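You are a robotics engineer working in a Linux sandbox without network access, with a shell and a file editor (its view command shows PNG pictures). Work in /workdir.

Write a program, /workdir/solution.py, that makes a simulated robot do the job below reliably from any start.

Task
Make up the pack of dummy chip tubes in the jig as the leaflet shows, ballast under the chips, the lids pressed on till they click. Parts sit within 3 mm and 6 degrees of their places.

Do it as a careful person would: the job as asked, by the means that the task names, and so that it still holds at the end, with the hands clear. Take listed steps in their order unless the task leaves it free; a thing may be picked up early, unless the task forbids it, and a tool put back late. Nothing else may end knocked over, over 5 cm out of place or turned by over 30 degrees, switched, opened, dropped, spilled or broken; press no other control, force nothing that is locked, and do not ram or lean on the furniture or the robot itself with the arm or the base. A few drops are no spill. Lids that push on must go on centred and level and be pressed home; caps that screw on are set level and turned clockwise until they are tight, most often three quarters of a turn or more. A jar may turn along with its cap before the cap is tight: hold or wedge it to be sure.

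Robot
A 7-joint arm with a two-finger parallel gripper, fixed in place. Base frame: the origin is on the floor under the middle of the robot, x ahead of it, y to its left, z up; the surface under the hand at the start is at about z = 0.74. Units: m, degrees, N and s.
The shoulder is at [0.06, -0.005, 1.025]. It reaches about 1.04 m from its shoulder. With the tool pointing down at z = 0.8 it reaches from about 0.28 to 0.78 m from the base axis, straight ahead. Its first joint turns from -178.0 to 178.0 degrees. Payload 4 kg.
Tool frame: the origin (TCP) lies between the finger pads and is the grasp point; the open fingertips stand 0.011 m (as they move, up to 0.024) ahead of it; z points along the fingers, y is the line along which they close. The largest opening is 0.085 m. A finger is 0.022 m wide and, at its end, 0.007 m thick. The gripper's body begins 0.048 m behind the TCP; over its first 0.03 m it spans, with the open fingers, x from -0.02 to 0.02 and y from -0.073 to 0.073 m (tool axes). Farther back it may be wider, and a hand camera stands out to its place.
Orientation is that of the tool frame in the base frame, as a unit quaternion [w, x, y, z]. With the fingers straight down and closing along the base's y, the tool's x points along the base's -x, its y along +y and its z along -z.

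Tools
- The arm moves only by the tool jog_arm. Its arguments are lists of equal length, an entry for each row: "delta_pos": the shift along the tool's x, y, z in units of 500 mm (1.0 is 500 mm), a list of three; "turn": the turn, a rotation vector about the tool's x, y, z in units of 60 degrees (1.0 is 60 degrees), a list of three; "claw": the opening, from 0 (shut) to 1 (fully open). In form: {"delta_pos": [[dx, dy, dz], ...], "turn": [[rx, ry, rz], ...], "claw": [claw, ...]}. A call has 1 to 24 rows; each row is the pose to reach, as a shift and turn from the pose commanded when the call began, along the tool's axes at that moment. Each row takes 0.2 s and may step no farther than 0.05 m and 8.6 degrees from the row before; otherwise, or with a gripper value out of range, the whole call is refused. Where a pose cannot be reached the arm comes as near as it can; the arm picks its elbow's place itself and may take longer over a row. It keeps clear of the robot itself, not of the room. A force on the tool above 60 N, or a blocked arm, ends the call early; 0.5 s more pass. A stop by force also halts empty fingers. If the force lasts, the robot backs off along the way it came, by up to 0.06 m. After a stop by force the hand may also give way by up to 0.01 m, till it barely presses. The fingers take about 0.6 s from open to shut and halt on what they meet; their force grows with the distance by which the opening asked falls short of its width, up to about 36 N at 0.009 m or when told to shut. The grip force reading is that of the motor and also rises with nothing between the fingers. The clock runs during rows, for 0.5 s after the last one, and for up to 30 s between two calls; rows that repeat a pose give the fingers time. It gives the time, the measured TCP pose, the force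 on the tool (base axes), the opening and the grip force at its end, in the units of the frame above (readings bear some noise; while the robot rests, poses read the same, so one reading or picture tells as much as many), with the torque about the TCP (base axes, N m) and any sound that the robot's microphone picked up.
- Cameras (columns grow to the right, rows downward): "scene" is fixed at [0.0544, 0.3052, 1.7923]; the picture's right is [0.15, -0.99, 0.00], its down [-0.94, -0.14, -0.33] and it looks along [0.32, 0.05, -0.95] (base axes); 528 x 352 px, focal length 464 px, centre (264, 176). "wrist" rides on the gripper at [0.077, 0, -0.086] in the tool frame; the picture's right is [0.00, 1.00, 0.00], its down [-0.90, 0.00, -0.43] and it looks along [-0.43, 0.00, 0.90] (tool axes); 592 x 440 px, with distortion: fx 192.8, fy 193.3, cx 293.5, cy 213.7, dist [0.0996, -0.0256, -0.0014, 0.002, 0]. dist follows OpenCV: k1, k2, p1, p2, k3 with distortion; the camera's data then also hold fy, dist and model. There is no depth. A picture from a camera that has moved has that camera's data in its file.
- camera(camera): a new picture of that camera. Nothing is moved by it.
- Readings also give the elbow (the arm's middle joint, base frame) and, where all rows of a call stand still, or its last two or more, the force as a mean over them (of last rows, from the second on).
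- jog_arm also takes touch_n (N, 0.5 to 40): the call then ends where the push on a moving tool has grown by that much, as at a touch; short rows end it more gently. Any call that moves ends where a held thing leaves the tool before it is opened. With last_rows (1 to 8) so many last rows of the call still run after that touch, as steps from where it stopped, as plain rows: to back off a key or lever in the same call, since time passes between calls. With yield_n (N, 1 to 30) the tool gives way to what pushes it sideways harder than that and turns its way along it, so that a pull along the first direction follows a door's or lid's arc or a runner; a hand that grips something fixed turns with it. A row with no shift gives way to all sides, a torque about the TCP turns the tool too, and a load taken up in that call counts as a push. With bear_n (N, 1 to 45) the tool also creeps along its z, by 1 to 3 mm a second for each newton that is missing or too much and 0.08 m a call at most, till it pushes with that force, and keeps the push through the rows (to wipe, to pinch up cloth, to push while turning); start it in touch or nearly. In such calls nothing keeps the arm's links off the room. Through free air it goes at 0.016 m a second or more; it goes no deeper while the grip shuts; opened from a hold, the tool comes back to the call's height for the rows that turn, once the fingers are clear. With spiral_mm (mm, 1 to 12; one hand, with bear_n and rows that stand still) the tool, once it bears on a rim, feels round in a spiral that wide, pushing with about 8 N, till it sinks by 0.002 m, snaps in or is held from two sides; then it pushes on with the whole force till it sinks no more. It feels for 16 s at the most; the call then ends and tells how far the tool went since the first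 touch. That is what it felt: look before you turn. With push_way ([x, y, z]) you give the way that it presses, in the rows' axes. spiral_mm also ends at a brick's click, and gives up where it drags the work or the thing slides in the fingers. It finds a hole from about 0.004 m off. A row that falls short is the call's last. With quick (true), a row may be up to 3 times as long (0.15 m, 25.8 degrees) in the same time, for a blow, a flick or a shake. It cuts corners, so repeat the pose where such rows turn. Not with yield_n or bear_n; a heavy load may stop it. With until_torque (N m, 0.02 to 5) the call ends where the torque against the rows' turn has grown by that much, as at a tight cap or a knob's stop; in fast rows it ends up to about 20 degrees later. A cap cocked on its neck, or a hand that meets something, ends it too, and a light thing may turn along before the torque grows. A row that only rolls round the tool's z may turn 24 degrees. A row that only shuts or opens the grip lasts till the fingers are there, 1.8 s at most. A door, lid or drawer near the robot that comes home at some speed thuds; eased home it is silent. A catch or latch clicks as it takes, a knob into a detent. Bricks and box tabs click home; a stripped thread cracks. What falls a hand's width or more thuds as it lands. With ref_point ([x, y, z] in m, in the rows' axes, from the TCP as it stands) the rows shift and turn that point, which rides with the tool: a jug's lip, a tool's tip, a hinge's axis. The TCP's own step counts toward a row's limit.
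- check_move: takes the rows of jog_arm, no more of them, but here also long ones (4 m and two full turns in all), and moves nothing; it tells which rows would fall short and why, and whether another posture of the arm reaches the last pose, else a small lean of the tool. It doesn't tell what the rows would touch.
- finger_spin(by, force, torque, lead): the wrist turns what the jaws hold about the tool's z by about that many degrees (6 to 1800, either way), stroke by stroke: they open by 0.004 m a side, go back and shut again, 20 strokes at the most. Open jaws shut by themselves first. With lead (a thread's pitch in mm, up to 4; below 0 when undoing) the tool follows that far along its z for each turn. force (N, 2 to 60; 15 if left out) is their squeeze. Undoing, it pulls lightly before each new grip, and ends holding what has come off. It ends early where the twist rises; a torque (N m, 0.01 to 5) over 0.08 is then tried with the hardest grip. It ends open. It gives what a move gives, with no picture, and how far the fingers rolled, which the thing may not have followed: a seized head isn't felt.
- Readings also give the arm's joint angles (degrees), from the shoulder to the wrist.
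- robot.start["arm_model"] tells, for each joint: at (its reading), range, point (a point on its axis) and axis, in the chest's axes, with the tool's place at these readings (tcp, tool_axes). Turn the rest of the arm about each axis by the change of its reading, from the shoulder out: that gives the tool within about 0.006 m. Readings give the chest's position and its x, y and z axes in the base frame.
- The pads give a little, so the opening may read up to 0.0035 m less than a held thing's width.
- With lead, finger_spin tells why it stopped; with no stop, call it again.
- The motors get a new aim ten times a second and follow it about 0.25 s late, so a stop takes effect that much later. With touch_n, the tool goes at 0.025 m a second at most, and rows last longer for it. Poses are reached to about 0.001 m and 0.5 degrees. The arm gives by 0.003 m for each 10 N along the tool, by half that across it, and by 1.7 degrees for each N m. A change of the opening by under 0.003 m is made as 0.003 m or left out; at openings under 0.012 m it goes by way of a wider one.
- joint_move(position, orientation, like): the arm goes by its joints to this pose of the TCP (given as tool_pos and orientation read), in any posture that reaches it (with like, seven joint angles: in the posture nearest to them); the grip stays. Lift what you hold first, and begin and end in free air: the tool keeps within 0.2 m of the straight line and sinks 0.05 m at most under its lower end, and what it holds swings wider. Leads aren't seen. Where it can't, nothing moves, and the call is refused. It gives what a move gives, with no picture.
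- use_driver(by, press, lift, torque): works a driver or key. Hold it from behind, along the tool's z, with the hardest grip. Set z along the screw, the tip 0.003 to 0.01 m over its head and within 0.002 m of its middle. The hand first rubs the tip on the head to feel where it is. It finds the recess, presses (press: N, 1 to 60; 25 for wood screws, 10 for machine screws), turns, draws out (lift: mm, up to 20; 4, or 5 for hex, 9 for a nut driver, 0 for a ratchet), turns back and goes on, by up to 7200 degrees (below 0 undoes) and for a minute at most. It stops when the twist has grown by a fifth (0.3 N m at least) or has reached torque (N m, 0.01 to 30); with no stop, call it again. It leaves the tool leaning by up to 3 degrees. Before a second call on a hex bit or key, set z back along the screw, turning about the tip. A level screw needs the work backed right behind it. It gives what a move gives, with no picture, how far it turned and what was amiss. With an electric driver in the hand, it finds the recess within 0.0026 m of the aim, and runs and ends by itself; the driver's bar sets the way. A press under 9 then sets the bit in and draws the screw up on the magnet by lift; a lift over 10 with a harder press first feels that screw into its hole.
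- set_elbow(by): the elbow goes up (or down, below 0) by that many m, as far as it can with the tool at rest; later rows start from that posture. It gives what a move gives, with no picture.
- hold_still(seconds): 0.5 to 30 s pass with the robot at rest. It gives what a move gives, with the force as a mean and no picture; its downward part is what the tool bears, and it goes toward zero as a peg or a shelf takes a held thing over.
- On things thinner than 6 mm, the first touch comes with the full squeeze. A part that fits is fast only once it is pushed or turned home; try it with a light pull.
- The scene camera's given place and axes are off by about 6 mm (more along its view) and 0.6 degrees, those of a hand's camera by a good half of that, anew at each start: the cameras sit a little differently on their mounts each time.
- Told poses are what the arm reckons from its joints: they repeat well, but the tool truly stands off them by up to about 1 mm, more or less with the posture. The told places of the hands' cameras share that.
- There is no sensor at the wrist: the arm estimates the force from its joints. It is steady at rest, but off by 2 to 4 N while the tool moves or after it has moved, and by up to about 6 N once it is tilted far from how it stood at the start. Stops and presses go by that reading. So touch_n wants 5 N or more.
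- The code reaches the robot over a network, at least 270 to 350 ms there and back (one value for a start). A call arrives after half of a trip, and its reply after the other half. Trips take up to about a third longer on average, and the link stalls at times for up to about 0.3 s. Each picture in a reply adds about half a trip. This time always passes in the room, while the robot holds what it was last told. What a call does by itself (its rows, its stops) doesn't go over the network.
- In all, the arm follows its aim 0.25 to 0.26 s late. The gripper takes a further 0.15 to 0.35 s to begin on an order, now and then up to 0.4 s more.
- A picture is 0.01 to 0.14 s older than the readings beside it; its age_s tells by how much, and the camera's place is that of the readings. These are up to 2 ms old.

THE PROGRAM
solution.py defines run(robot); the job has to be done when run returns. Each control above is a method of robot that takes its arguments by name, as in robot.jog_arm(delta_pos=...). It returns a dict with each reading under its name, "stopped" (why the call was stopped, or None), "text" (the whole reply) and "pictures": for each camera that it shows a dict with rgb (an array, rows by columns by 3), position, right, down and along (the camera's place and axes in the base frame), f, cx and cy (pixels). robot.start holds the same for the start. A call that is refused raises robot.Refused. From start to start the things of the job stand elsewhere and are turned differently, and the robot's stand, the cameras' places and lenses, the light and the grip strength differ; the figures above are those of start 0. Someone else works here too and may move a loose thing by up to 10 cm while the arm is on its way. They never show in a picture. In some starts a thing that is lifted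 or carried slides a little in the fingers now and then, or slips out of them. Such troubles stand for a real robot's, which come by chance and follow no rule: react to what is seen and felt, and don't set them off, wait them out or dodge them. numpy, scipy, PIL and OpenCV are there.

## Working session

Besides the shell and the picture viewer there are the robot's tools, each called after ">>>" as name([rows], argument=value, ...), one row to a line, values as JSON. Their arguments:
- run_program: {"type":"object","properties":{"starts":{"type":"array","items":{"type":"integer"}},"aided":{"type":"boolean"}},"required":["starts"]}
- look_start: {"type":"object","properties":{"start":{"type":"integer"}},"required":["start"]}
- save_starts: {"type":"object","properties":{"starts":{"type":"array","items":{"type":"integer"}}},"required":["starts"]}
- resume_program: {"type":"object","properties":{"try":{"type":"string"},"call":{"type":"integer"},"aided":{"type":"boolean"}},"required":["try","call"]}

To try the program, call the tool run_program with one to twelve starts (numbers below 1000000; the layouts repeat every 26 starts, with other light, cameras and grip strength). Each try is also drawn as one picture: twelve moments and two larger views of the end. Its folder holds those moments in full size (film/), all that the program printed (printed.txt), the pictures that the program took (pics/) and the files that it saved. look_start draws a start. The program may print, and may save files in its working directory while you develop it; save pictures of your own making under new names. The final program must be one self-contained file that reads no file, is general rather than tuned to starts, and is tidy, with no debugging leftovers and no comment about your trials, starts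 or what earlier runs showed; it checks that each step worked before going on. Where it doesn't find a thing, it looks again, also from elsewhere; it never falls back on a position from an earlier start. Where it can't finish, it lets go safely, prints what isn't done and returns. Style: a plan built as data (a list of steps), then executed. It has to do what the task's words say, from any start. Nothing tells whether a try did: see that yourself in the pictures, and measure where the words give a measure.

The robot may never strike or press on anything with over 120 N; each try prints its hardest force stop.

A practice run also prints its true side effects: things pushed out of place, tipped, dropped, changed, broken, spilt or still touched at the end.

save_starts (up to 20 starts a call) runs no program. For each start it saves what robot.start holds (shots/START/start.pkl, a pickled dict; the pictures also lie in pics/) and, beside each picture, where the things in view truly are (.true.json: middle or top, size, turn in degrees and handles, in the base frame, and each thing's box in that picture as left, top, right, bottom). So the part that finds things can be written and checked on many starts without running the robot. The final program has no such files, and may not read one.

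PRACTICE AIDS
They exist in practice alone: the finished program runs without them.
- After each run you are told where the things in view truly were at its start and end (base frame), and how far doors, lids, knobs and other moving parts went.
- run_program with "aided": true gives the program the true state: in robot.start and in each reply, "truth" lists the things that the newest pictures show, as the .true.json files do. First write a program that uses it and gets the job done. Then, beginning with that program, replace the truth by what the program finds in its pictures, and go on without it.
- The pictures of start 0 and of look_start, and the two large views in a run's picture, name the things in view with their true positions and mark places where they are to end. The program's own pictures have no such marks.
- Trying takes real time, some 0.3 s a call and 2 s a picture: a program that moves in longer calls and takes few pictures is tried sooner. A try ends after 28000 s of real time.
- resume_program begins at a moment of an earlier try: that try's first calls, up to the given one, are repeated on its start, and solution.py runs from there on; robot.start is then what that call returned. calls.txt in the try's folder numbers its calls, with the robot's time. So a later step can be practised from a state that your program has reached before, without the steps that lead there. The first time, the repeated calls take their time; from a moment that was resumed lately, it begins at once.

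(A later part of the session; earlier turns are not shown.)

View /workdir/tmp/a.png

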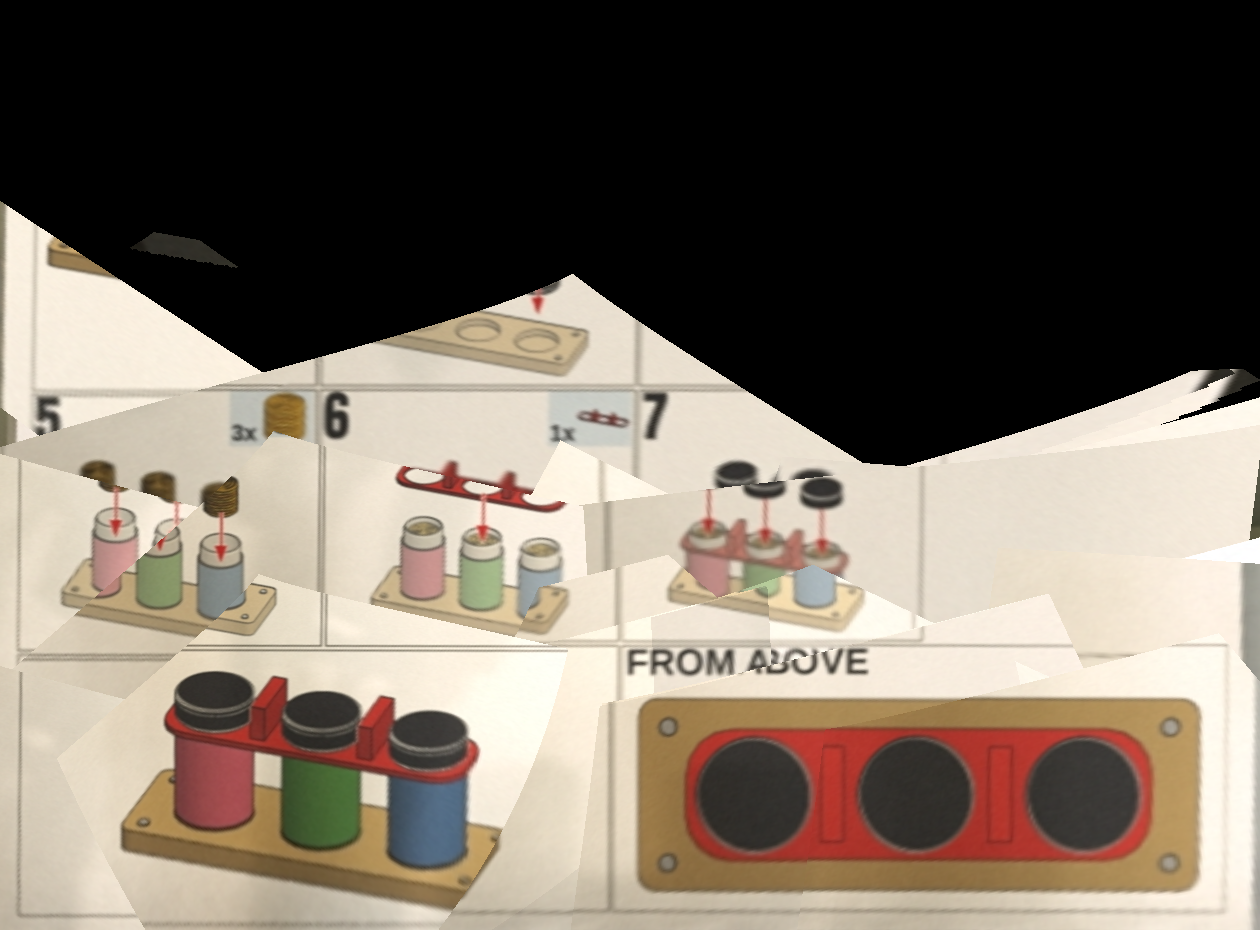

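```bash
cd /workdir && ls && ls src && cat mk.sh mkd.sh && wc -l src/*.py && cat src/a_head.py src/b_arm.py
```

```text
__pycache__
mk.sh
mkd.sh
pics
runs
shots
solution.py
src
start0
tmp
a_head.py
b_arm.py
c_view.py
d_jig.py
e_parts.py
f_fit.py
f_lost.py
f_plan.py
g_bench.py
h_job.py
z_dev.py
cd /workdir; cat src/[a-z]_*.py > solution.py; python3 -m py_compile solution.py; python3 -m pyflakes solution.py 2>/dev/null; wc -l solution.py
cd /workdir; (cat src/[a-z]_*.py; echo "$1"; cat tmp/drop_hook.py) > solution.py; python3 -m py_compile solution.py; python3 -m pyflakes solution.py 2>/dev/null
  147 src/a_head.py
   74 src/b_arm.py
   92 src/c_view.py
   93 src/d_jig.py
  189 src/e_parts.py
  133 src/f_fit.py
  111 src/f_lost.py
   39 src/f_plan.py
  244 src/g_bench.py
  421 src/h_job.py
   34 src/z_dev.py
 1577 total
"""Make up the pack of dummy chip tubes in the jig, as its leaflet shows."""
from collections import Counter
from contextlib import suppress
from dataclasses import dataclass, replace
from functools import cached_property, lru_cache
from itertools import product

import cv2
import numpy as np
from scipy.optimize import differential_evolution, least_squares
from scipy.spatial.transform import Rotation

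# Lengths are in metres, angles in degrees, heights in the base frame.
TABLE = 0.74
JIG_TOP, JIG_HALF = 0.757, (0.125, 0.043)
SCREWS = np.array([[u, v] for u in (0.112, -0.112) for v in (0.030, -0.030)])
PITCH, SOCKET_RADIUS = 0.074, 0.027
SOCKET_FLOOR, TUBE_FLOOR, TUBE_TOP = 0.748, 0.752, 0.843
BAND_RADIUS, BAND_HEIGHT = 0.0255, 0.009
CARRIER_HALF, PLATE, HOLE, RIB_HALF = (0.104, 0.029), 0.004, 0.024, (0.005, 0.02)
SHEET_HALF, SHEET_HEIGHT, SHEET_LEAN, SHEET_DEPTH = 0.21, 0.265, 0.16, 0.2
WORK_AREA = (0.56, 0.32)
CARRY_LEVEL, CLOSE_BY, OVER_JIG, HIGH = 0.868, 0.88, 0.922, 1.06
LEAN_RANGE, MOST_ROLL = (-46, 59), 26

SHOULDER, ARM_REACH, HAND_LENGTH = np.array([0.06, 0.0, 1.025]), (0.27, 0.722), 0.31
FULL_OPENING = 0.085
EASY_JOINTS = [25, 15, 0, 85, 0, 80, 0]
CAMERA_AT = np.array([0.077, 0.0, -0.087])
CAMERA_AXES = np.array([[0, 1, 0], [-0.9026, 0, -0.4305], [-0.4305, 0, 0.9026]])
UP = np.array([0.0, 0.0, 1.0])


class Trouble(Exception):
    """The job cannot go on."""


class Mishap(Exception):
    """A step went wrong, but may work after a fresh look."""


# ---------------------------------------------------------------- geometry

def heading(angle):
    return np.array([np.cos(np.radians(angle)), np.sin(np.radians(angle))])


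def bearing(v):
    return float(np.degrees(np.arctan2(v[1], v[0])))


def direction(v):
    """The bearing of a vector and its angle from the upright."""
    return bearing(v), bearing([v[2], np.hypot(v[0], v[1])])


def wrap(angle, period=360):
    return (angle + period / 2) % period - period / 2


def spin(angle):
    """The matrix of a turn in the plane."""
    c, s = heading(angle)
    return np.array([[c, -s], [s, c]])


def at_height(xy, z):
    xy = np.asarray(xy, float)
    return np.concatenate([xy, np.full(xy.shape[:-1] + (1,), z)], -1)


def arc(radius, z, angles):
    return at_height(radius * heading(np.asarray(angles, float)).T, z)


def turned(order, *angles):
    return Rotation.from_euler(order, angles, degrees=True).as_matrix()


@dataclass(frozen=True)
class Pose:
    """A pose of the tool. Its camera side faces yaw; lean swings the fingers that way, roll aside."""
    pos: np.ndarray
    yaw: float
    lean: float = 0.0
    roll: float = 0.0

    @classmethod
    def of(cls, pos, axes):
        x, y, z = axes.T
        return cls(pos, bearing(x), bearing([np.hypot(*x[:2]), x[2]]), bearing([-z[2], -y[2]]))

    @cached_property
    def axes(self):
        return turned("ZYX", self.yaw, -self.lean, 180 + self.roll)

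    @property
    def twist(self):
        """Roughly the angle of the last joint."""
        return wrap(self.yaw - bearing(self.pos))

    def shifted(self, by):
        return replace(self, pos=self.pos + by)

    def with_z(self, z):
        return replace(self, pos=at_height(self.pos[:2], z))

    def in_reach(self, spare=0.0):
        wrist = self.pos - HAND_LENGTH * self.axes[:, 2]
        return ARM_REACH[0] < np.linalg.norm(wrist - SHOULDER) < ARM_REACH[1] - spare


def line(a, b, step=0.04):
    """Poses from a (left out) to b, straight and without winding the wrist past its end."""
    turns = np.array([wrap(bearing(b.pos) - bearing(a.pos)) + b.twist - a.twist,
                      b.lean - a.lean, b.roll - a.roll])
    most = np.hypot(abs(turns[0]) + abs(turns[2]), turns[1])
    count = max(np.linalg.norm(b.pos - a.pos) / step, most / 8, 1)
    return [Pose(a.pos + t * (b.pos - a.pos), *((a.yaw, a.lean, a.roll) + t * turns))
            for t in np.linspace(0, 1, int(np.ceil(count)) + 1)[1:]]


def tip_ahead(gap):
    """How far the fingertips stand ahead of the TCP at this opening."""
    return np.sqrt(0.0571 ** 2 - (gap / 2 - 0.0054) ** 2) - 0.0324


def hand_pieces(gap):
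    """The hand as convex clouds of points in the tool frame."""
    tip, y = tip_ahead(gap), gap / 2

    def piece(front, back, spacing):
        """Between two sections, each given as (x from, x to, y from, y to, z)."""
        steps = lambda a, b: np.linspace(a, b, int(np.ceil(abs(b - a) / spacing)) + 1)
        sections = np.linspace(front, back, len(steps(front[4], back[4])))
        return np.array([[a, b, z] for x0, x1, y0, y1, z in sections
                         for a in steps(x0, x1) for b in steps(y0, y1)])

    pad = (-0.011, 0.011, y, y + 0.0135, tip - 0.0375)
    knuckle = (-0.014, 0.014, y - 0.004, y + 0.031, tip - 0.052)
    finger = [piece((-0.011, 0.011, y, y + 0.007, tip), pad, 0.008), piece(pad, knuckle, 0.012),
              piece((-0.02, 0.02, 0, y + 0.031, -0.048), (-0.02, 0.02, 0, 0.073, -0.085), 0.015)]
    palm = piece((-0.037, 0.037, -0.037, 0.037, -0.07), (-0.055, 0.04, -0.04, 0.04, -0.12), 0.02)
    camera = piece((0.06, 0.102, -0.02, 0.02, -0.077), (0.04, 0.102, -0.045, 0.045, -0.17), 0.02)
    wrist = piece((-0.04, 0.04, -0.04, 0.04, -0.16), (-0.045, 0.045, -0.045, 0.045, -0.35), 0.045)
    return finger + [points * (1, -1, 1) for points in finger] + [palm, camera, wrist]


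# ---------------------------------------------------------------- the arm

class Arm:
    """Moves the tool by absolute poses and keeps the newest readings."""

    def __init__(self, robot):
        self.robot, self.read = robot, robot.start
        self.gap = FULL_OPENING
        self.heard, self.cramped = "", True
        self._take_pose_as_aim()

    @property
    def pos(self):
        return np.array(self.read["tool_pos"])

    @property
    def axes(self):
        return Rotation.from_quat(np.roll(self.read["orientation"], -1)).as_matrix()

    def _take_pose_as_aim(self):
        self.aim = Pose.of(self.pos, self.axes)

    def follow(self, poses, **options):
        """Run through the poses. False if the move was stopped or fell short."""
        for first in range(0, len(poses), 24):
            rows, back = poses[first:first + 24], self.aim.axes.T
            self.read = self.robot.jog_arm(
                delta_pos=[(back @ (p.pos - self.aim.pos) / 0.5).tolist() for p in rows],
                turn=[(Rotation.from_matrix(back @ p.axes).as_rotvec(degrees=True) / 60).tolist()
                      for p in rows],
                claw=[self.gap / FULL_OPENING] * len(rows), **options)
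            self.heard += str(self.read.get("heard", ""))
            if self.read["stopped"]:
                self._resume_on(np.array([self.aim.pos] + [p.pos for p in rows]), rows[-1])
                return False
            if "touch_n" not in options and not self._is_near(rows[-1], 0.015, 6):
                self.cramped = True
                self._take_pose_as_aim()
                return False
            self.aim = rows[-1]
        return True

    def _is_near(self, pose, distance, angle):
        turn = Rotation.from_matrix(self.axes.T @ pose.axes).magnitude()
        return np.linalg.norm(pose.pos - self.pos) < distance and np.degrees(turn) < angle

    def _resume_on(self, track, goal):
        """After a stop on a straight move, the aim lies on its line, as far as the tool got."""
        way = track[-1] - track[0]
        foot = track[0] + way * ((self.pos - track[0]) @ way) / max(way @ way, 1e-9)
        if self._is_near(replace(goal, pos=foot), 0.004, 1.5):
            self.aim = replace(goal, pos=foot)
        else:
            self._take_pose_as_aim()

    def move(self, goal, step=0.04, rest=0, **options):
        return self.follow(line(self.aim, goal, step) + [goal] * rest, **options)

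    def set_gap(self, gap):
        self.gap = float(np.clip(gap, 0, FULL_OPENING))
        return self.follow([self.aim] * 3)

    def unwind(self):
        """High over the table, take a posture in which every joint has room to move."""
        self.move(self.aim.with_z(1.1), 0.025)
        pose = Pose(at_height(0.45 * heading(EASY_JOINTS[0]), 1.1), EASY_JOINTS[0])
        orientation = np.roll(Rotation.from_matrix(pose.axes).as_quat(), 1)
        with suppress(self.robot.Refused):
            self.read = self.robot.joint_move(position=pose.pos.tolist(),
                                              orientation=orientation.tolist(), like=EASY_JOINTS)
            self._take_pose_as_aim()
        self.cramped = False
```

```bash
cd /workdir && cat src/c_view.py src/d_jig.py src/e_parts.py
```

```text
# ---------------------------------------------------------------- pictures

def soft(x, low, high):
    """A ramp from 0 at low to 1 at high."""
    return np.clip((x - low) / (high - low), 0, 1)


class View:
    """A picture with its camera. A wrist picture also has the tool's pose."""

    def __init__(self, picture, tool_pos=None, gap=FULL_OPENING, mount=np.zeros(6)):
        self.picture, self.gap = picture, gap
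        self.rgb = np.asarray(picture["rgb"], np.float32)
        self.log = np.log(self.rgb + 8)
        self.axes = np.array([picture[k] for k in ("right", "down", "along")], float)
        self.origin = np.array(picture["position"], float)
        self.tool_pos = tool_pos
        if tool_pos is not None:
            self.tool_axes = Rotation.from_matrix(self.axes.T @ CAMERA_AXES).as_matrix()
            self.remount(mount)

    def remount(self, mount):
        """Place the camera on the tool with a correction: shift in mm, turn in degrees."""
        self.origin = self.tool_pos + self.tool_axes @ (CAMERA_AT + mount[:3] / 1000)
        tweak = Rotation.from_rotvec(mount[3:], degrees=True).as_matrix()
        self.axes = tweak @ CAMERA_AXES @ self.tool_axes.T

    def project(self, points):
        """Pixels of points; those far outside the field of view land outside the picture."""
        c = self.picture
        q = (points - self.origin) @ self.axes.T
        depth = np.maximum(q[..., 2], 1e-4)
        x, y = np.clip(q[..., 0] / depth, -2, 2), np.clip(q[..., 1] / depth, -1.4, 1.4)
        k1, k2, p1, p2, k3 = c.get("dist", np.zeros(5))
        r2 = x * x + y * y
        gain = 1 + r2 * (k1 + r2 * (k2 + r2 * k3))
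        x, y = (x * gain + 2 * p1 * x * y + p2 * (r2 + 2 * x * x),
                y * gain + 2 * p2 * x * y + p1 * (r2 + 2 * y * y))
        pixels = np.stack([c["f"] * x + c["cx"], c.get("fy", c["f"]) * y + c["cy"]], -1)
        pixels[r2 > 3.3] = -100
        return pixels

    def sample(self, image, points):
        return pick(image, self.project(points))

    def shows(self, point):
        return self.sample(self.clear, point[None, None])[0, 0] > 0.9

    def cover(self, *clouds, margin=0):
        """1 on the pixels that these convex clouds of points cover, else 0."""
        mask = np.zeros(self.log.shape[:2], np.uint8)
        for points in clouds:
            pixels = self.project(points)
            pixels = pixels[pixels[:, 0] > -100].round().astype(np.int32)
            if len(pixels):
                cv2.fillConvexPoly(mask, cv2.convexHull(pixels), 1)
        return cv2.dilate(mask, np.ones((2 * margin + 1,) * 2)) if margin else mask

    @cached_property
    def clear(self):
        """1 where the picture shows the room, 0 where it shows the hand."""
        pieces = [] if self.tool_pos is None else hand_pieces(self.gap)[:-2]
        hand = [self.tool_pos + points @ self.tool_axes.T for points in pieces]
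        return 1 - self.cover(*hand, margin=2).astype(np.float32)

    @cached_property
    def slopes(self):
        return [cv2.Sobel(self.rgb, -1, *order) / 8 for order in ((1, 0), (0, 1))]

    def balance(self, table_top):
        """Split the picture into lightness, redness and yellowness, each 0 for the table."""
        r, g, b = cv2.split(self.log)
        tones = cv2.merge([(r + g + b) / 3, r - g, g - b])
        seen = self.sample(self.clear, table_top[None]) > 0.99
        samples = self.sample(tones, table_top[None])[seen] if seen.any() else tones.reshape(-1, 3)
        self.tones = tones - np.median(samples, 0)
        self.light, self.red, self.yellow = np.moveaxis(self.tones, -1, 0)
        return self


def pick(image, pixels):
    """The image's values at pixels (rows by columns of them); 0 outside it."""
    pixels = pixels.astype(np.float32)
    return cv2.remap(image, pixels[..., 0], pixels[..., 1], cv2.INTER_LINEAR)


def grid(centre, half, cell, yaw=0.0):
    """A square mesh of points in the plane, reaching half[0] along yaw and half[1] across."""
    u, v = [np.arange(-round(h / cell), round(h / cell) + 1) * cell for h in half]
    return centre + np.stack(np.meshgrid(u, v, indexing="ij"), -1) @ spin(yaw).T


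# ---------------------------------------------------------------- finding the jig

@dataclass
class Site:
    """A place on the table with a direction."""
    xy: np.ndarray
    yaw: float

    def out(self, local):
        return self.xy + np.asarray(local) @ spin(self.yaw).T

    def local(self, xy):
        return (xy - self.xy) @ spin(self.yaw)


def spot_jig(view):
    """The best match of a lone wooden rectangle of the jig's size, and its score (0 to 1)."""
    cell = 0.004
    mesh = grid(np.array([0.5, 0.15]), (0.45, 0.65), cell)
    log = view.sample(view.log, at_height(mesh, JIG_TOP))
    red, blue = log[..., 0] - log[..., 1], log[..., 1] - log[..., 2]
    wood = (red > 0.03) & (red < 0.4) & (red + blue > 0.36) & (blue < 0.85) & (log[..., 0] > 4.5)
    best = (0.0, None)
    for yaw in range(0, 180, 2):
        local = np.abs(grid(np.zeros(2), (0.152, 0.152), cell) @ spin(yaw))
        inside = (local < JIG_HALF).all(-1)
        around = (local < np.add(JIG_HALF, 0.015)).all(-1) & ~inside
        kernel = inside / inside.sum() - around / around.sum()
        score = cv2.filter2D(wood.astype(np.float32), -1, kernel.astype(np.float32))
        peak = np.unravel_index(score.argmax(), score.shape)
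        if score[peak] > best[0]:
            leftward = bearing(mesh[peak]) + 90
            best = (float(score[peak]), Site(mesh[peak], leftward + wrap(yaw - leftward, 180)))
    return best


def spot_screws(view, jig):
    """Pixels of the jig's screw heads that show clearly, by their index in SCREWS."""
    cell = 0.001
    mesh = grid(jig.xy, (0.17, 0.09), cell, jig.yaw)
    warmth = view.log[..., 0] - view.log[..., 2]
    flat = view.sample(warmth, at_height(mesh, JIG_TOP))
    radius = np.linalg.norm(grid(np.zeros(2), (0.009, 0.009), cell), axis=-1)
    wood = cv2.erode(flat, ((radius > 0.0065) & (radius < 0.0085)).astype(np.uint8))
    spots = np.clip(wood - cv2.blur(flat, (5, 5)), 0, 0.3) * (wood > 0.25)
    spots = cv2.GaussianBlur(spots, (0, 0), 1.5)
    shifts = grid(np.zeros(2), (0.04, 0.04), cell)
    best, places = 0.0, []
    for yaw in np.arange(-6, 6.1, 0.5):
        local = shifts + (SCREWS @ spin(yaw).T)[:, None, None]
        score = sum(pick(spots, (p + (0.17, 0.09))[..., ::-1] / cell) for p in local)
        peak = np.unravel_index(score.argmax(), score.shape)
        if score[peak] > best:
            best, places = score[peak], jig.out(local[:, peak[0], peak[1]])
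    found = {}
    for index, xy in enumerate(places):
        for _ in range(3):
            patch = grid(xy, (0.008, 0.008), 0.0004)
            radius = np.linalg.norm(patch - xy, axis=-1)
            tone = view.sample(warmth, at_height(patch, JIG_TOP))
            ring = tone[(radius > 0.0062) & (radius < 0.0078)]
            contrast = np.median(ring) - tone[radius < 0.004].min()
            weight = soft(np.median(ring) - tone, 0.35 * contrast, 0.7 * contrast + 1e-3)
            weight *= radius < 0.006
            xy = xy + (weight[..., None] * (patch - xy)).sum((0, 1)) / (weight.sum() + 1e-6)
        if contrast > max(0.12, 1.6 * (np.median(ring) - ring.min())) and ring.min() > 0.2:
            found[index] = view.project(at_height(xy, JIG_TOP)[None])[0]
    return found if len(found) > 1 else {}


def calibrate(views, jig):
    """Fit the camera's mount and the jig's place to the screws; None if they don't agree."""
    sightings = [(view, spot_screws(view, jig)) for view in views]
    sightings = [(view, found) for view, found in sightings if found]
    if len(sightings) < 4:
        return None

    def misses(x):
        screws = at_height(Site(x[6:8] / 1000, x[8]).out(SCREWS), JIG_TOP)
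        rows = []
        for view, found in sightings:
            view.remount(x[:6])
            rows.append((view.project(screws[list(found)]) - list(found.values())).ravel())
        return np.concatenate(rows + [x[:3] / 20, x[3:6] / 2])

    fit = least_squares(misses, np.r_[np.zeros(6), jig.xy * 1000, jig.yaw])
    fit = least_squares(misses, fit.x, loss="cauchy", f_scale=0.3)
    good = np.abs(fit.fun[:-6]).reshape(-1, 2).max(1) < 0.6
    if good.sum() < 13:
        return None
    return fit.x[:6], Site(fit.x[6:8] / 1000, fit.x[8])


# ---------------------------------------------------------------- finding the parts

def grey(view):
    return soft(np.hypot(view.red, view.yellow), 0.3, 0.18)


def speckled(view):
    fine = view.light - cv2.GaussianBlur(view.light, (0, 0), 2)
    grain = np.sqrt(np.abs(cv2.cornerMinEigenVal(fine, 5)))
    return soft(grain, 0.012, 0.03) * grey(view)


@dataclass(frozen=True)
class Kind:
    """A sort of part: its size, how to grip it, and which pixels look like it (0 to 1)."""
    name: str
    radius: float
    height: float
    wall: float
    grip_depth: float
    squeeze: float
    looks: object


TUBE = Kind("tube", 0.0225, 0.095, 0.0015, 0.030, 0.004,
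            lambda v: soft(v.light, -0.1, -0.4) * soft(v.red + v.yellow, -0.01, 0.07) * grey(v))
PINK = Kind("pink sleeve", 0.0255, 0.068, 0.002, 0.025, 0.004,
            lambda v: soft(v.red, 0.25, 0.45) * soft(v.yellow, -0.08, -0.2))
GREEN = replace(PINK, name="green sleeve",
                looks=lambda v: soft(v.red, -0.15, -0.3) * soft(v.yellow, 0.1, 0.25))
BLUE = replace(PINK, name="blue sleeve",
               looks=lambda v: soft(v.red, -0.08, -0.2) * soft(v.yellow, -0.15, -0.3))
BALLAST = Kind("ballast", 0.0195, 0.050, 0, 0.014, 0.010, speckled)
CHIPS = Kind("chip stack", 0.0195, 0.036, 0, 0.012, 0.004,
             lambda v: soft(v.yellow, 0.42, 0.58) * soft(v.red, 0.5, 0.35))
LID = Kind("lid", 0.026, 0.016, 0, 0.012, 0.004, lambda v: soft(v.light, -0.05, -0.25) * grey(v))
CARRIER = Kind("carrier", RIB_HALF[0], 0.028, 0, 0.014, 0.006,
               lambda v: soft(v.red, 0.3, 0.5) * soft(np.abs(v.yellow - 0.04), 0.25, 0.15))
SLEEVES = (PINK, GREEN, BLUE)

CELL = 0.002


@lru_cache
def rings(kind):
    """Points on the side of a round part, from the middle of its foot."""
    return np.concatenate([arc(kind.radius, z, range(0, 360, 20)) for z in np.linspace(0, kind.height, 5)])


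@dataclass(frozen=True, eq=False)
class Part:
    """A part, by the middle of its foot. Its top is tilted from the upright toward yaw."""
    kind: Kind
    foot: np.ndarray
    yaw: float = 0.0
    tilt: float = 0.0

    @classmethod
    def about(cls, kind, middle, yaw, tilt):
        return cls(kind, middle - turned("ZY", yaw, tilt)[:, 2] * kind.height / 2, yaw, tilt)

    @cached_property
    def axes(self):
        return turned("ZY", self.yaw, self.tilt)

    @property
    def middle(self):
        return self.foot + self.axes[:, 2] * self.kind.height / 2

    @property
    def xy(self):
        return self.middle[:2]

    @property
    def flipped(self):
        return Part.about(self.kind, self.middle, self.yaw + 180, 180 - self.tilt)

    @property
    def skin(self):
        return self.out(rings(self.kind))

    def out(self, local):
        return self.foot + np.asarray(local) @ self.axes.T

    def local(self, points):
        return (points - self.foot) @ self.axes


def roundness(image, radius):
    """How well the edges in a flat image line up with a circle about each cell (up to 1)."""
    du, dv = [cv2.Sobel(image, -1, *order).reshape(*image.shape[:2], -1) / 8
              for order in ((0, 1), (1, 0))]
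    uu, vv, uv = (du * du).sum(-1), (dv * dv).sum(-1), (du * dv).sum(-1)
    strength = uu + vv + 0.03 ** 2
    offsets = grid(np.zeros(2), (radius + 0.006,) * 2, CELL)
    ring = np.exp(-((np.linalg.norm(offsets, axis=-1) - radius) / 0.002) ** 2)
    double = 2 * np.arctan2(offsets[..., 1], offsets[..., 0])
    return (cv2.filter2D((uu - vv) / strength, -1, ring * np.cos(double) / ring.sum())
            + cv2.filter2D(2 * uv / strength, -1, ring * np.sin(double) / ring.sum()))


def disc_mean(image, inner, outer):
    distance = np.linalg.norm(grid(np.zeros(2), (outer, outer), CELL), axis=-1)
    ring = (distance >= inner) & (distance <= outer)
    return cv2.filter2D(image, -1, ring / ring.sum())


def round_scores(views, kind, mesh):
    """How much each cell looks like the middle of a standing part, over all the views."""
    total, weights = 0.0, 0.3
    tops = at_height(mesh, TABLE + kind.height)
    for view in views:
        pixels = view.project(tops)
        looks = pick(kind.looks(view), pixels)
        fill = disc_mean(looks, 0.7 * kind.radius if kind.wall else 0, 0.88 * kind.radius)
        seen = disc_mean(pick(view.clear, pixels), 0, kind.radius + 0.004) > 0.97
        weight = seen * soft(np.linalg.norm(tops - view.origin, axis=-1), 0.6, 0.3)
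        if kind is BALLAST:
            outline = fill - disc_mean(looks, kind.radius + 0.004, kind.radius + 0.01)
        else:
            outline = roundness(pick(view.tones, pixels), kind.radius - kind.wall / 2)
        total = total + weight * fill * outline
        weights = weights + weight
    return total / weights


def peaks(scores, mesh, least):
    """Scores and places of the local maxima, the best first."""
    tops = (scores >= cv2.dilate(scores, np.ones((19, 19), np.uint8))) & (scores > least)
    return sorted(zip(scores[tops], mesh[tops]), key=lambda peak: -peak[0])


def spot_carrier(views, mesh, yaw):
    """The score, place and direction of the best match of the carrier's plate."""
    total, weights = 0.0, 0.3
    for view in views:
        pixels = view.project(at_height(mesh, TABLE + PLATE))
        weight = pick(view.clear, pixels)
        total, weights = total + weight * pick(CARRIER.looks(view), pixels), weights + weight
    matches = []
    for turn in range(0, 180, 3):
        local = np.abs(grid(np.zeros(2), (0.12, 0.12), CELL) @ spin(turn))
        hole = np.hypot(np.minimum(local[..., 0], np.abs(local[..., 0] - PITCH)), local[..., 1]) < HOLE
        plate = (local < CARRIER_HALF).all(-1) & ~hole
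        air = (local < np.add(CARRIER_HALF, 0.01)).all(-1) & ~plate
        scores = cv2.filter2D(total / weights, -1, plate / plate.sum() - air / air.sum())
        matches.append((scores.max(), mesh.reshape(-1, 2)[scores.argmax()], yaw + turn))
    return max(matches, key=lambda match: match[0])


def on_sheet(site, u, rise):
    """Points on the face of a leaflet that stands at this site."""
    u, rise = np.broadcast_arrays(u, rise)
    xy = site.out(np.stack([u, -rise * SHEET_LEAN / SHEET_HEIGHT], -1))
    return np.concatenate([xy, TABLE + rise[..., None]], -1)


def spot_sheet(views, jig):
    """The middle of the leaflet's foot, which stands behind the jig and leans away from it."""
    def step_up(inside, outside):
        total, weights = 0.0, 1.0
        for view in views:
            a, b = view.project(inside), view.project(outside)
            weight = pick(view.clear, a) * pick(view.clear, b)
            total = total + weight * np.clip(pick(view.light, a) - pick(view.light, b), -0.2, 0.2)
            weights = weights + weight
        return (total / weights).mean(1)

    u = np.linspace(-0.13, 0.13, 27)
    sites = [Site(jig.out([0, -back]), jig.yaw + turn)
             for back in np.arange(0.07, 0.3, 0.003) for turn in np.arange(-18, 19, 1.5)]
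    foot = sites[step_up(np.array([on_sheet(site, u, 0.004) for site in sites]),
                         np.array([at_height(site.out(np.c_[u, 0 * u + 0.004]), TABLE)
                                   for site in sites])).argmax()]
    shifts, rise = np.arange(-0.2, 0.2, 0.003)[:, None], np.linspace(0.005, 0.12, 24)
    sides = sum(step_up(on_sheet(foot, shifts + side * (SHEET_HALF - 0.004), rise),
                        on_sheet(foot, shifts + side * (SHEET_HALF + 0.004), rise)) for side in (1, -1))
    return Site(foot.out([shifts[sides.argmax(), 0], 0]), foot.yaw)


def bare_table(views, mesh):
    """Which cells show plain table in at least one view."""
    bare = np.zeros(mesh.shape[:2], bool)
    for view in views:
        plain = (np.abs(view.light) < 0.33) & (np.hypot(view.red, view.yellow) < 0.07)
        plain = cv2.medianBlur((plain * view.clear * (1 - speckled(view))).astype(np.float32), 5)
        bare |= view.sample(plain, at_height(mesh, TABLE)) > 0.9
    return bare
```

```bash
cd /workdir && cat src/f_fit.py src/f_lost.py src/f_plan.py 
```

```text
# ---------------------------------------------------------------- fitting outlines

def can_edges(kind, eye):
    """Curves that a round part shows to an eye, both given from the middle of its foot."""
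    facing, away = bearing(eye), np.linalg.norm(eye[:2])
    half = np.degrees(np.arccos(min(kind.radius / away, 1)))
    around, front = np.arange(0, 361, 7.5), facing + np.linspace(-half, half, 20)
    curves = [arc(kind.radius, kind.height, around if eye[2] > kind.height else front)]
    if kind.wall and eye[2] > kind.height:
        curves.append(arc(kind.radius - kind.wall, kind.height, around))
    if away > 1.5 * kind.radius:
        curves.append(arc(BAND_RADIUS if kind is TUBE else kind.radius, 0, front if eye[2] > 0 else around))
        if kind is TUBE:
            curves.append(arc(BAND_RADIUS, BAND_HEIGHT, front))
        heights = np.arange(0.004, kind.height, 0.005)
        curves += [arc(kind.radius, 0, [side]) + np.outer(heights, UP) for side in front[[0, -1]]]
    return curves


def carrier_edges(eye):
    """Curves that the carrier shows to an eye, both given from the middle of its underside."""
    def outline(xy, outward):
        wall_shows = ((eye[:2] - xy) * outward).sum(-1) > 0
        return [at_height(run, 0 if shows else PLATE) for run, shows in
                zip(np.stack([xy[:-1], xy[1:]], 1), wall_shows)]

    ring, along = heading(np.arange(0, 361, 10.0)).T, np.linspace(-0.075, 0.075, 26)
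    curves = []
    for u in (-PITCH, 0, PITCH):
        curves += outline((u, 0) + HOLE * ring, -ring)
    for side in (1, -1):
        curves += outline(np.c_[along, 0 * along + side * CARRIER_HALF[1]], (0, side))
    return curves


def edges(kind, eye):
    return carrier_edges(eye) if kind is CARRIER else can_edges(kind, eye)


def fit_edges(views, curves_in, place, reach):
    """Fit a pose to the edges in the views; gives the pose and the share of edges that match.

    curves_in(view) gives curves in the thing's own frame, place(points, pose) takes them to the
    base frame, and each number of the pose is searched within its reach about 0.
    """
    reach, pose = np.array(reach, float), np.zeros(len(reach))
    lattice = np.array(list(product(np.linspace(-1, 1, 21 if len(reach) < 4 else 7), repeat=len(reach))))
    offsets = np.arange(-120, 121) / 4
    for span in (reach, reach / 3, reach / 12):
        profiles, slopes = [], []
        for view in views:
            curves = curves_in(view)
            points = np.concatenate([(c[1:] + c[:-1]) / 2 for c in curves])
            along = np.concatenate([c[1:] - c[:-1] for c in curves])
            pixels = view.project(place(points, pose))
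            tangent = view.project(place(points + along / 4, pose)) - pixels
            normal = tangent[:, ::-1] * (1, -1) / (np.linalg.norm(tangent, axis=1)[:, None] + 1e-9)
            lines = pixels[:, None] + offsets[:, None] * normal[:, None]
            du, dv = [pick(image, lines) for image in view.slopes]
            across = np.linalg.norm(du * normal[:, None, :1] + dv * normal[:, None, 1:], axis=-1)
            steepest = np.sqrt((du ** 2 + dv ** 2).sum(-1))
            nearby = cv2.dilate(steepest.astype(np.float32), np.ones((1, 17), np.uint8))
            shown = pick(view.clear, pixels[None])[0] > 0.5
            profiles.append(((across / (nearby + 1.5)) ** 3)[shown])
            slopes.append(np.stack([((view.project(place(points, pose + step)) - pixels) * normal).sum(1)
                                    for step in np.diag(span / 10)], 1)[shown] * 10)
        profiles, slopes = np.concatenate(profiles), np.concatenate(slopes)
        if len(profiles) < 15:
            return pose, 0.0
        where = np.stack(np.broadcast_arrays(lattice @ slopes.T * 4 + 120, np.arange(len(slopes))), -1)
        scores = pick(profiles.astype(np.float32), where).mean(1)
        pose = pose + span * lattice[scores.argmax()]
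    return pose, float(scores.max())


def fit_part(views, part, reach, rise=0.0, turn=0.0, tip=0.0):
    """The part as the views show it, and the match. The search spans these shifts and turns."""
    spans = np.array([reach, reach, rise, tip, tip, turn])

    def place(points, pose):
        change = np.zeros(6)
        change[spans > 0] = pose
        axes = part.axes @ Rotation.from_rotvec(change[3:], degrees=True).as_matrix()
        return part.middle + change[:3] + (points - part.kind.height / 2 * UP) @ axes.T

    pose, match = fit_edges(views, lambda view: edges(part.kind, part.local(view.origin)),
                            place, spans[spans > 0])
    foot, axis = place(np.array([0 * UP, UP]), pose)
    if tip:
        return Part(part.kind, foot, *direction(axis - foot)), match
    return replace(part, foot=foot, yaw=part.yaw + (pose[-1] if turn else 0)), match


def likeness(view, part):
    """How far the face that a fitted part shows has its colours (0 to 1)."""
    kind, facing = part.kind, bearing((view.origin - part.foot) @ part.axes)
    if kind is CARRIER:
        face = at_height([[u, v] for u in (-0.05, -0.024, 0.024, 0.05) for v in (-0.025, 0.025)], PLATE)
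    elif kind in SLEEVES:
        face = np.concatenate([arc(kind.radius, z, facing + np.arange(-50, 51, 10))
                               for z in np.linspace(0.5, 0.9, 5) * kind.height])
    else:
        face = arc(0.7 * kind.radius, kind.height, range(0, 360, 15))
    return float(view.sample(kind.looks(view), (part.foot + face @ part.axes.T)[None]).mean())


def lies_inside(view, part):
    """Whether a view from above shows the part in its tube, and nothing of it over the rim."""
    rim = at_height(part.xy, 0) + arc(TUBE.radius + 0.0035, TUBE_TOP, range(0, 360, 10))
    return likeness(view, part) > 0.8 and view.sample(part.kind.looks(view), rim[None]).mean() < 0.17


def edge_field(view):
    """For each pixel, the doubled direction of its edge, weighted by how it stands out."""
    du, dv = view.slopes
    uu, vv, uv = (du * du).sum(-1), (dv * dv).sum(-1), (du * dv).sum(-1)
    strength = uu + vv + cv2.GaussianBlur(uu + vv, (0, 0), 2) + 20
    return np.stack([uu - vv, 2 * uv], -1) / strength[..., None]


def slide_between(before, after, part):
    """How far a part, gripped in the first view, has slid out by the second; and the match."""
    outline = np.concatenate(edges(part.kind, (before.origin - part.foot) @ part.axes))
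    rows, columns = np.nonzero(before.cover(part.out(outline), margin=1) * before.clear)
    slides = np.linspace(-0.015, 0.015, 121)
    top = part.foot + (PLATE if part.kind is CARRIER else part.kind.height) * UP
    shifts = before.project(top - np.outer(slides, UP)) - before.project(top[None])
    then = edge_field(before)[rows, columns]
    now = pick(edge_field(after), np.c_[columns, rows][None] + shifts[:, None] * (0, 1))
    matches = (now * then).sum((1, 2)) / np.sqrt((now ** 2).sum((1, 2)) * (then ** 2).sum() + 1e-9)
    return slides[matches.argmax()], float(matches.max())


# ---------------------------------------------------------------- finding parts that fell

def body(kind, view):
    """Which pixels look like such a part from any side (0 to 1)."""
    if kind is TUBE:
        light, red, yellow = cv2.split(cv2.blur(view.tones, (3, 3)))
        light = np.minimum(light, cv2.morphologyEx(light, cv2.MORPH_TOPHAT, np.ones((75, 75))))
        pale = soft(np.hypot(red, yellow), 0.25, 0.16)
        return np.minimum(soft(light, 0.05, 0.18) + soft(red + yellow, 0.04, 0.1), pale)
    if kind in SLEEVES:
        return cv2.morphologyEx(kind.looks(view), cv2.MORPH_CLOSE, np.ones((15, 15)))
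    if kind is BALLAST:
        return cv2.erode(kind.looks(view), np.ones((5, 5)))
    return kind.looks(view) * (soft(view.light, -0.2, -0.4) if kind is LID else 1)


def spot_fallen(views, kind, bench):
    """Scores and places of things of this kind's colour that the bench does not know."""
    mesh = bench.mesh[::2, ::2]
    images = [cv2.merge([body(kind, view), np.ones_like(view.clear)]) * bench.unexplained(view)[..., None]
              for view in views]
    best = np.zeros(mesh.shape[:2])
    for z in np.arange(TABLE + min(kind.radius, kind.height / 2), TUBE_TOP + 0.03, 0.012):
        points, total = at_height(mesh, z), 0.0
        for view, image in zip(views, images):
            nearness = soft(np.linalg.norm(points - view.origin, axis=-1, keepdims=True), 0.6, 0.3)
            total = total + nearness * view.sample(image, points)
        share = disc_mean(total[..., 0] / (total[..., 1] + 0.5), 0, 0.45 * kind.radius)
        best = np.maximum(best, share * (bench.distance(points) > -0.01))
    return peaks(best, mesh, 0.4)


class Blot:
    """The pixels of some views that have a kind's colour and belong to nothing known."""

    def __init__(self, views, kind, bench):
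        self.views, self.kind, self.bench = views, kind, bench
        self.weights = [bench.unexplained(view) for view in views]
        self.evidence = [(body(kind, view) - 0.4) * weight for view, weight in zip(views, self.weights)]

    def covered(self, images, part):
        """The images summed over the part's outline, as an area at the part."""
        masks = [view.cover(part.skin) for view in self.views]
        scales = [np.linalg.norm(view.origin - part.middle) / view.picture["f"] for view in self.views]
        return sum(cv2.mean(image, mask)[0] * cv2.countNonZero(mask) * scale ** 2
                   for image, mask, scale in zip(images, masks, scales))

    def share(self, part):
        """How much of the part's outline has the colour."""
        return 0.4 + self.covered(self.evidence, part) / (self.covered(self.weights, part) + 0.0002)

    def best_cover(self, xy):
        """The pose near xy in which a part best covers the colour; edges decide between rivals."""
        def posed(x):
            part = Part.about(self.kind, at_height(xy + x[:2], 0), *x[3:])
            return replace(part, foot=part.foot + (TABLE + max(x[2], 0) - part.skin[:, 2].min()) * UP)

        def misfit(x):
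            part = posed(x)
            gap = self.bench.gap_under(part.skin)
            return -self.covered(self.evidence, part) * (1 - 2 * max(gap, -10 * gap))

        def merit(search):
            part = posed(search.x)
            match = fit_part(self.views, part, 0.003)[1]
            return -search.fun * (1 + match - 0.1 * (part.tilt < 20)) ** 3

        bounds = [(-0.05, 0.05), (-0.05, 0.05), (-0.02, 0.11), (-200, 200)]
        searches = [differential_evolution(misfit, bounds + [tilts], maxiter=50, popsize=10, tol=0.002,
                                           polish=False, seed=0) for tilts in ((0, 20), (10, 80), (75, 90))]
        return posed(max(searches, key=merit).x)


def marks_of_top(view, part):
    """How far a view bears out which end is the top: by a sleeve's yellow name or a lid's hollow."""
    kind, eye = part.kind, part.local(view.origin) - part.kind.height / 2 * UP
    facing, slant = direction(eye)

    def mean(image, points):
        return view.sample(image, part.out(points)[None]).mean()

    if kind in SLEEVES:
        name = [arc(kind.radius, z * kind.height, facing + np.arange(-60, 61, 3)) for z in (0.77, 0.8, 0.83)]
        yellowness = mean(view.yellow + view.red / 2, np.concatenate(name))
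        return (45 < slant < 135) * yellowness + 0.01 * part.axes[2, 2]
    if kind is LID:
        wall = arc(kind.radius - 0.002, kind.height / 2, facing + np.arange(140, 221, 10))
        floor = arc(0.008, kind.height, range(0, 360, 30))
        return (105 < slant < 167) * (mean(view.light, floor) - mean(view.light, wall) - 0.12)
    return (SHOULDER - part.middle) @ part.axes[:, 2] + 10 * part.axes[2, 2]


def fit_fallen(views, kind, xy, bench):
    """The part that stands, lies or leans near xy, or None."""
    blot = Blot(views, kind, bench)
    rough = blot.best_cover(xy)
    uprights = [Part(kind, at_height(spot, TABLE)) for spot in (rough.xy, xy)]
    if kind in (BALLAST, CHIPS):
        stands = min(np.linalg.norm(way.foot - uprights[0].foot) for way in (rough, rough.flipped)) < 0.003
        fits = [(uprights[0] if stands else rough, 1.0)]
    else:
        fits = [fit_part(views, fit_part(views, way, 0.007, 0.007, tip=8)[0], 0.004, 0.004, tip=4)
                for way in (rough, rough.flipped)] + [fit_part(views, way, 0.008) for way in uprights]
    fits = [(match + 0.07 * (part.tilt == 0), part) for part, match in fits
            if match > 0.32 and blot.share(part) > 0.5 and bench.bears(part)]
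    if not fits:
        return None
    part = max(fits, key=lambda fit: fit[0])[1]
    ways = [part] if kind is TUBE else [part, part.flipped]
    return max(ways, key=lambda way: sum(marks_of_top(view, way) for view in views))

# ---------------------------------------------------------------- the plan

@dataclass(frozen=True)
class Step:
    """Fit a part at a socket (1 is left, -1 right): its foot passes a rim and ends on a seat."""
    kind: Kind
    socket: int
    rim: float
    seat: float
    falls: bool = False

    @property
    def turn(self):
        """The tool's yaw at work, counted from the jig's."""
        return -90 if self.kind is CARRIER else 0

    def __str__(self):
        return f"{self.kind.name} ({('middle', 'left', 'right')[self.socket]})"


SOCKETS = (1, 0, -1)
PLAN = ([Step(TUBE, socket, JIG_TOP, SOCKET_FLOOR) for socket in SOCKETS]
        + [Step(sleeve, socket, TUBE_TOP, JIG_TOP) for sleeve, socket in zip(SLEEVES, SOCKETS)]
        + [Step(BALLAST, socket, TUBE_TOP, TUBE_FLOOR, falls=True) for socket in SOCKETS]
        + [Step(CHIPS, socket, TUBE_TOP, TUBE_FLOOR + BALLAST.height, falls=True) for socket in SOCKETS]
        + [Step(CARRIER, 0, TUBE_TOP, JIG_TOP + PINK.height, falls=True)]
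        + [Step(LID, socket, TUBE_TOP, TUBE_TOP - 0.012) for socket in SOCKETS])

# Sideways shifts with which a part is offered to its place, in turn.
NUDGES = [(0, 0), (0.0012, 0), (-0.0012, 0), (0, 0.0012), (0, -0.0012)]

# Where the camera is put: along and across the jig, then height, turn and lean, or lean alone.
JIG_VIEWS = [(0.12, 0.08, 1.0, -90, 35), (-0.12, 0.08, 1.0, -90, 35), (-0.06, 0, 0.93, -180, 0),
             (0.12, -0.02, 0.96, -90, 0), (0, -0.04, 0.92, -90, 0), (-0.02, -0.03, 0.96, -45, 0),
             (0.06, 0, 0.93, 0, 0)]
CLOSE_VIEWS = [(0, -0.1), (0.07, 0), (0, 0.1), (-0.02, 0)]
SURVEY_VIEWS = ([(u, 0.12, 10) for u in (0.36, 0.18, 0, -0.18, -0.36)]
                + [(u, -0.08, 20) for u in (-0.36, -0.18, 0, 0.18, 0.36)])
```

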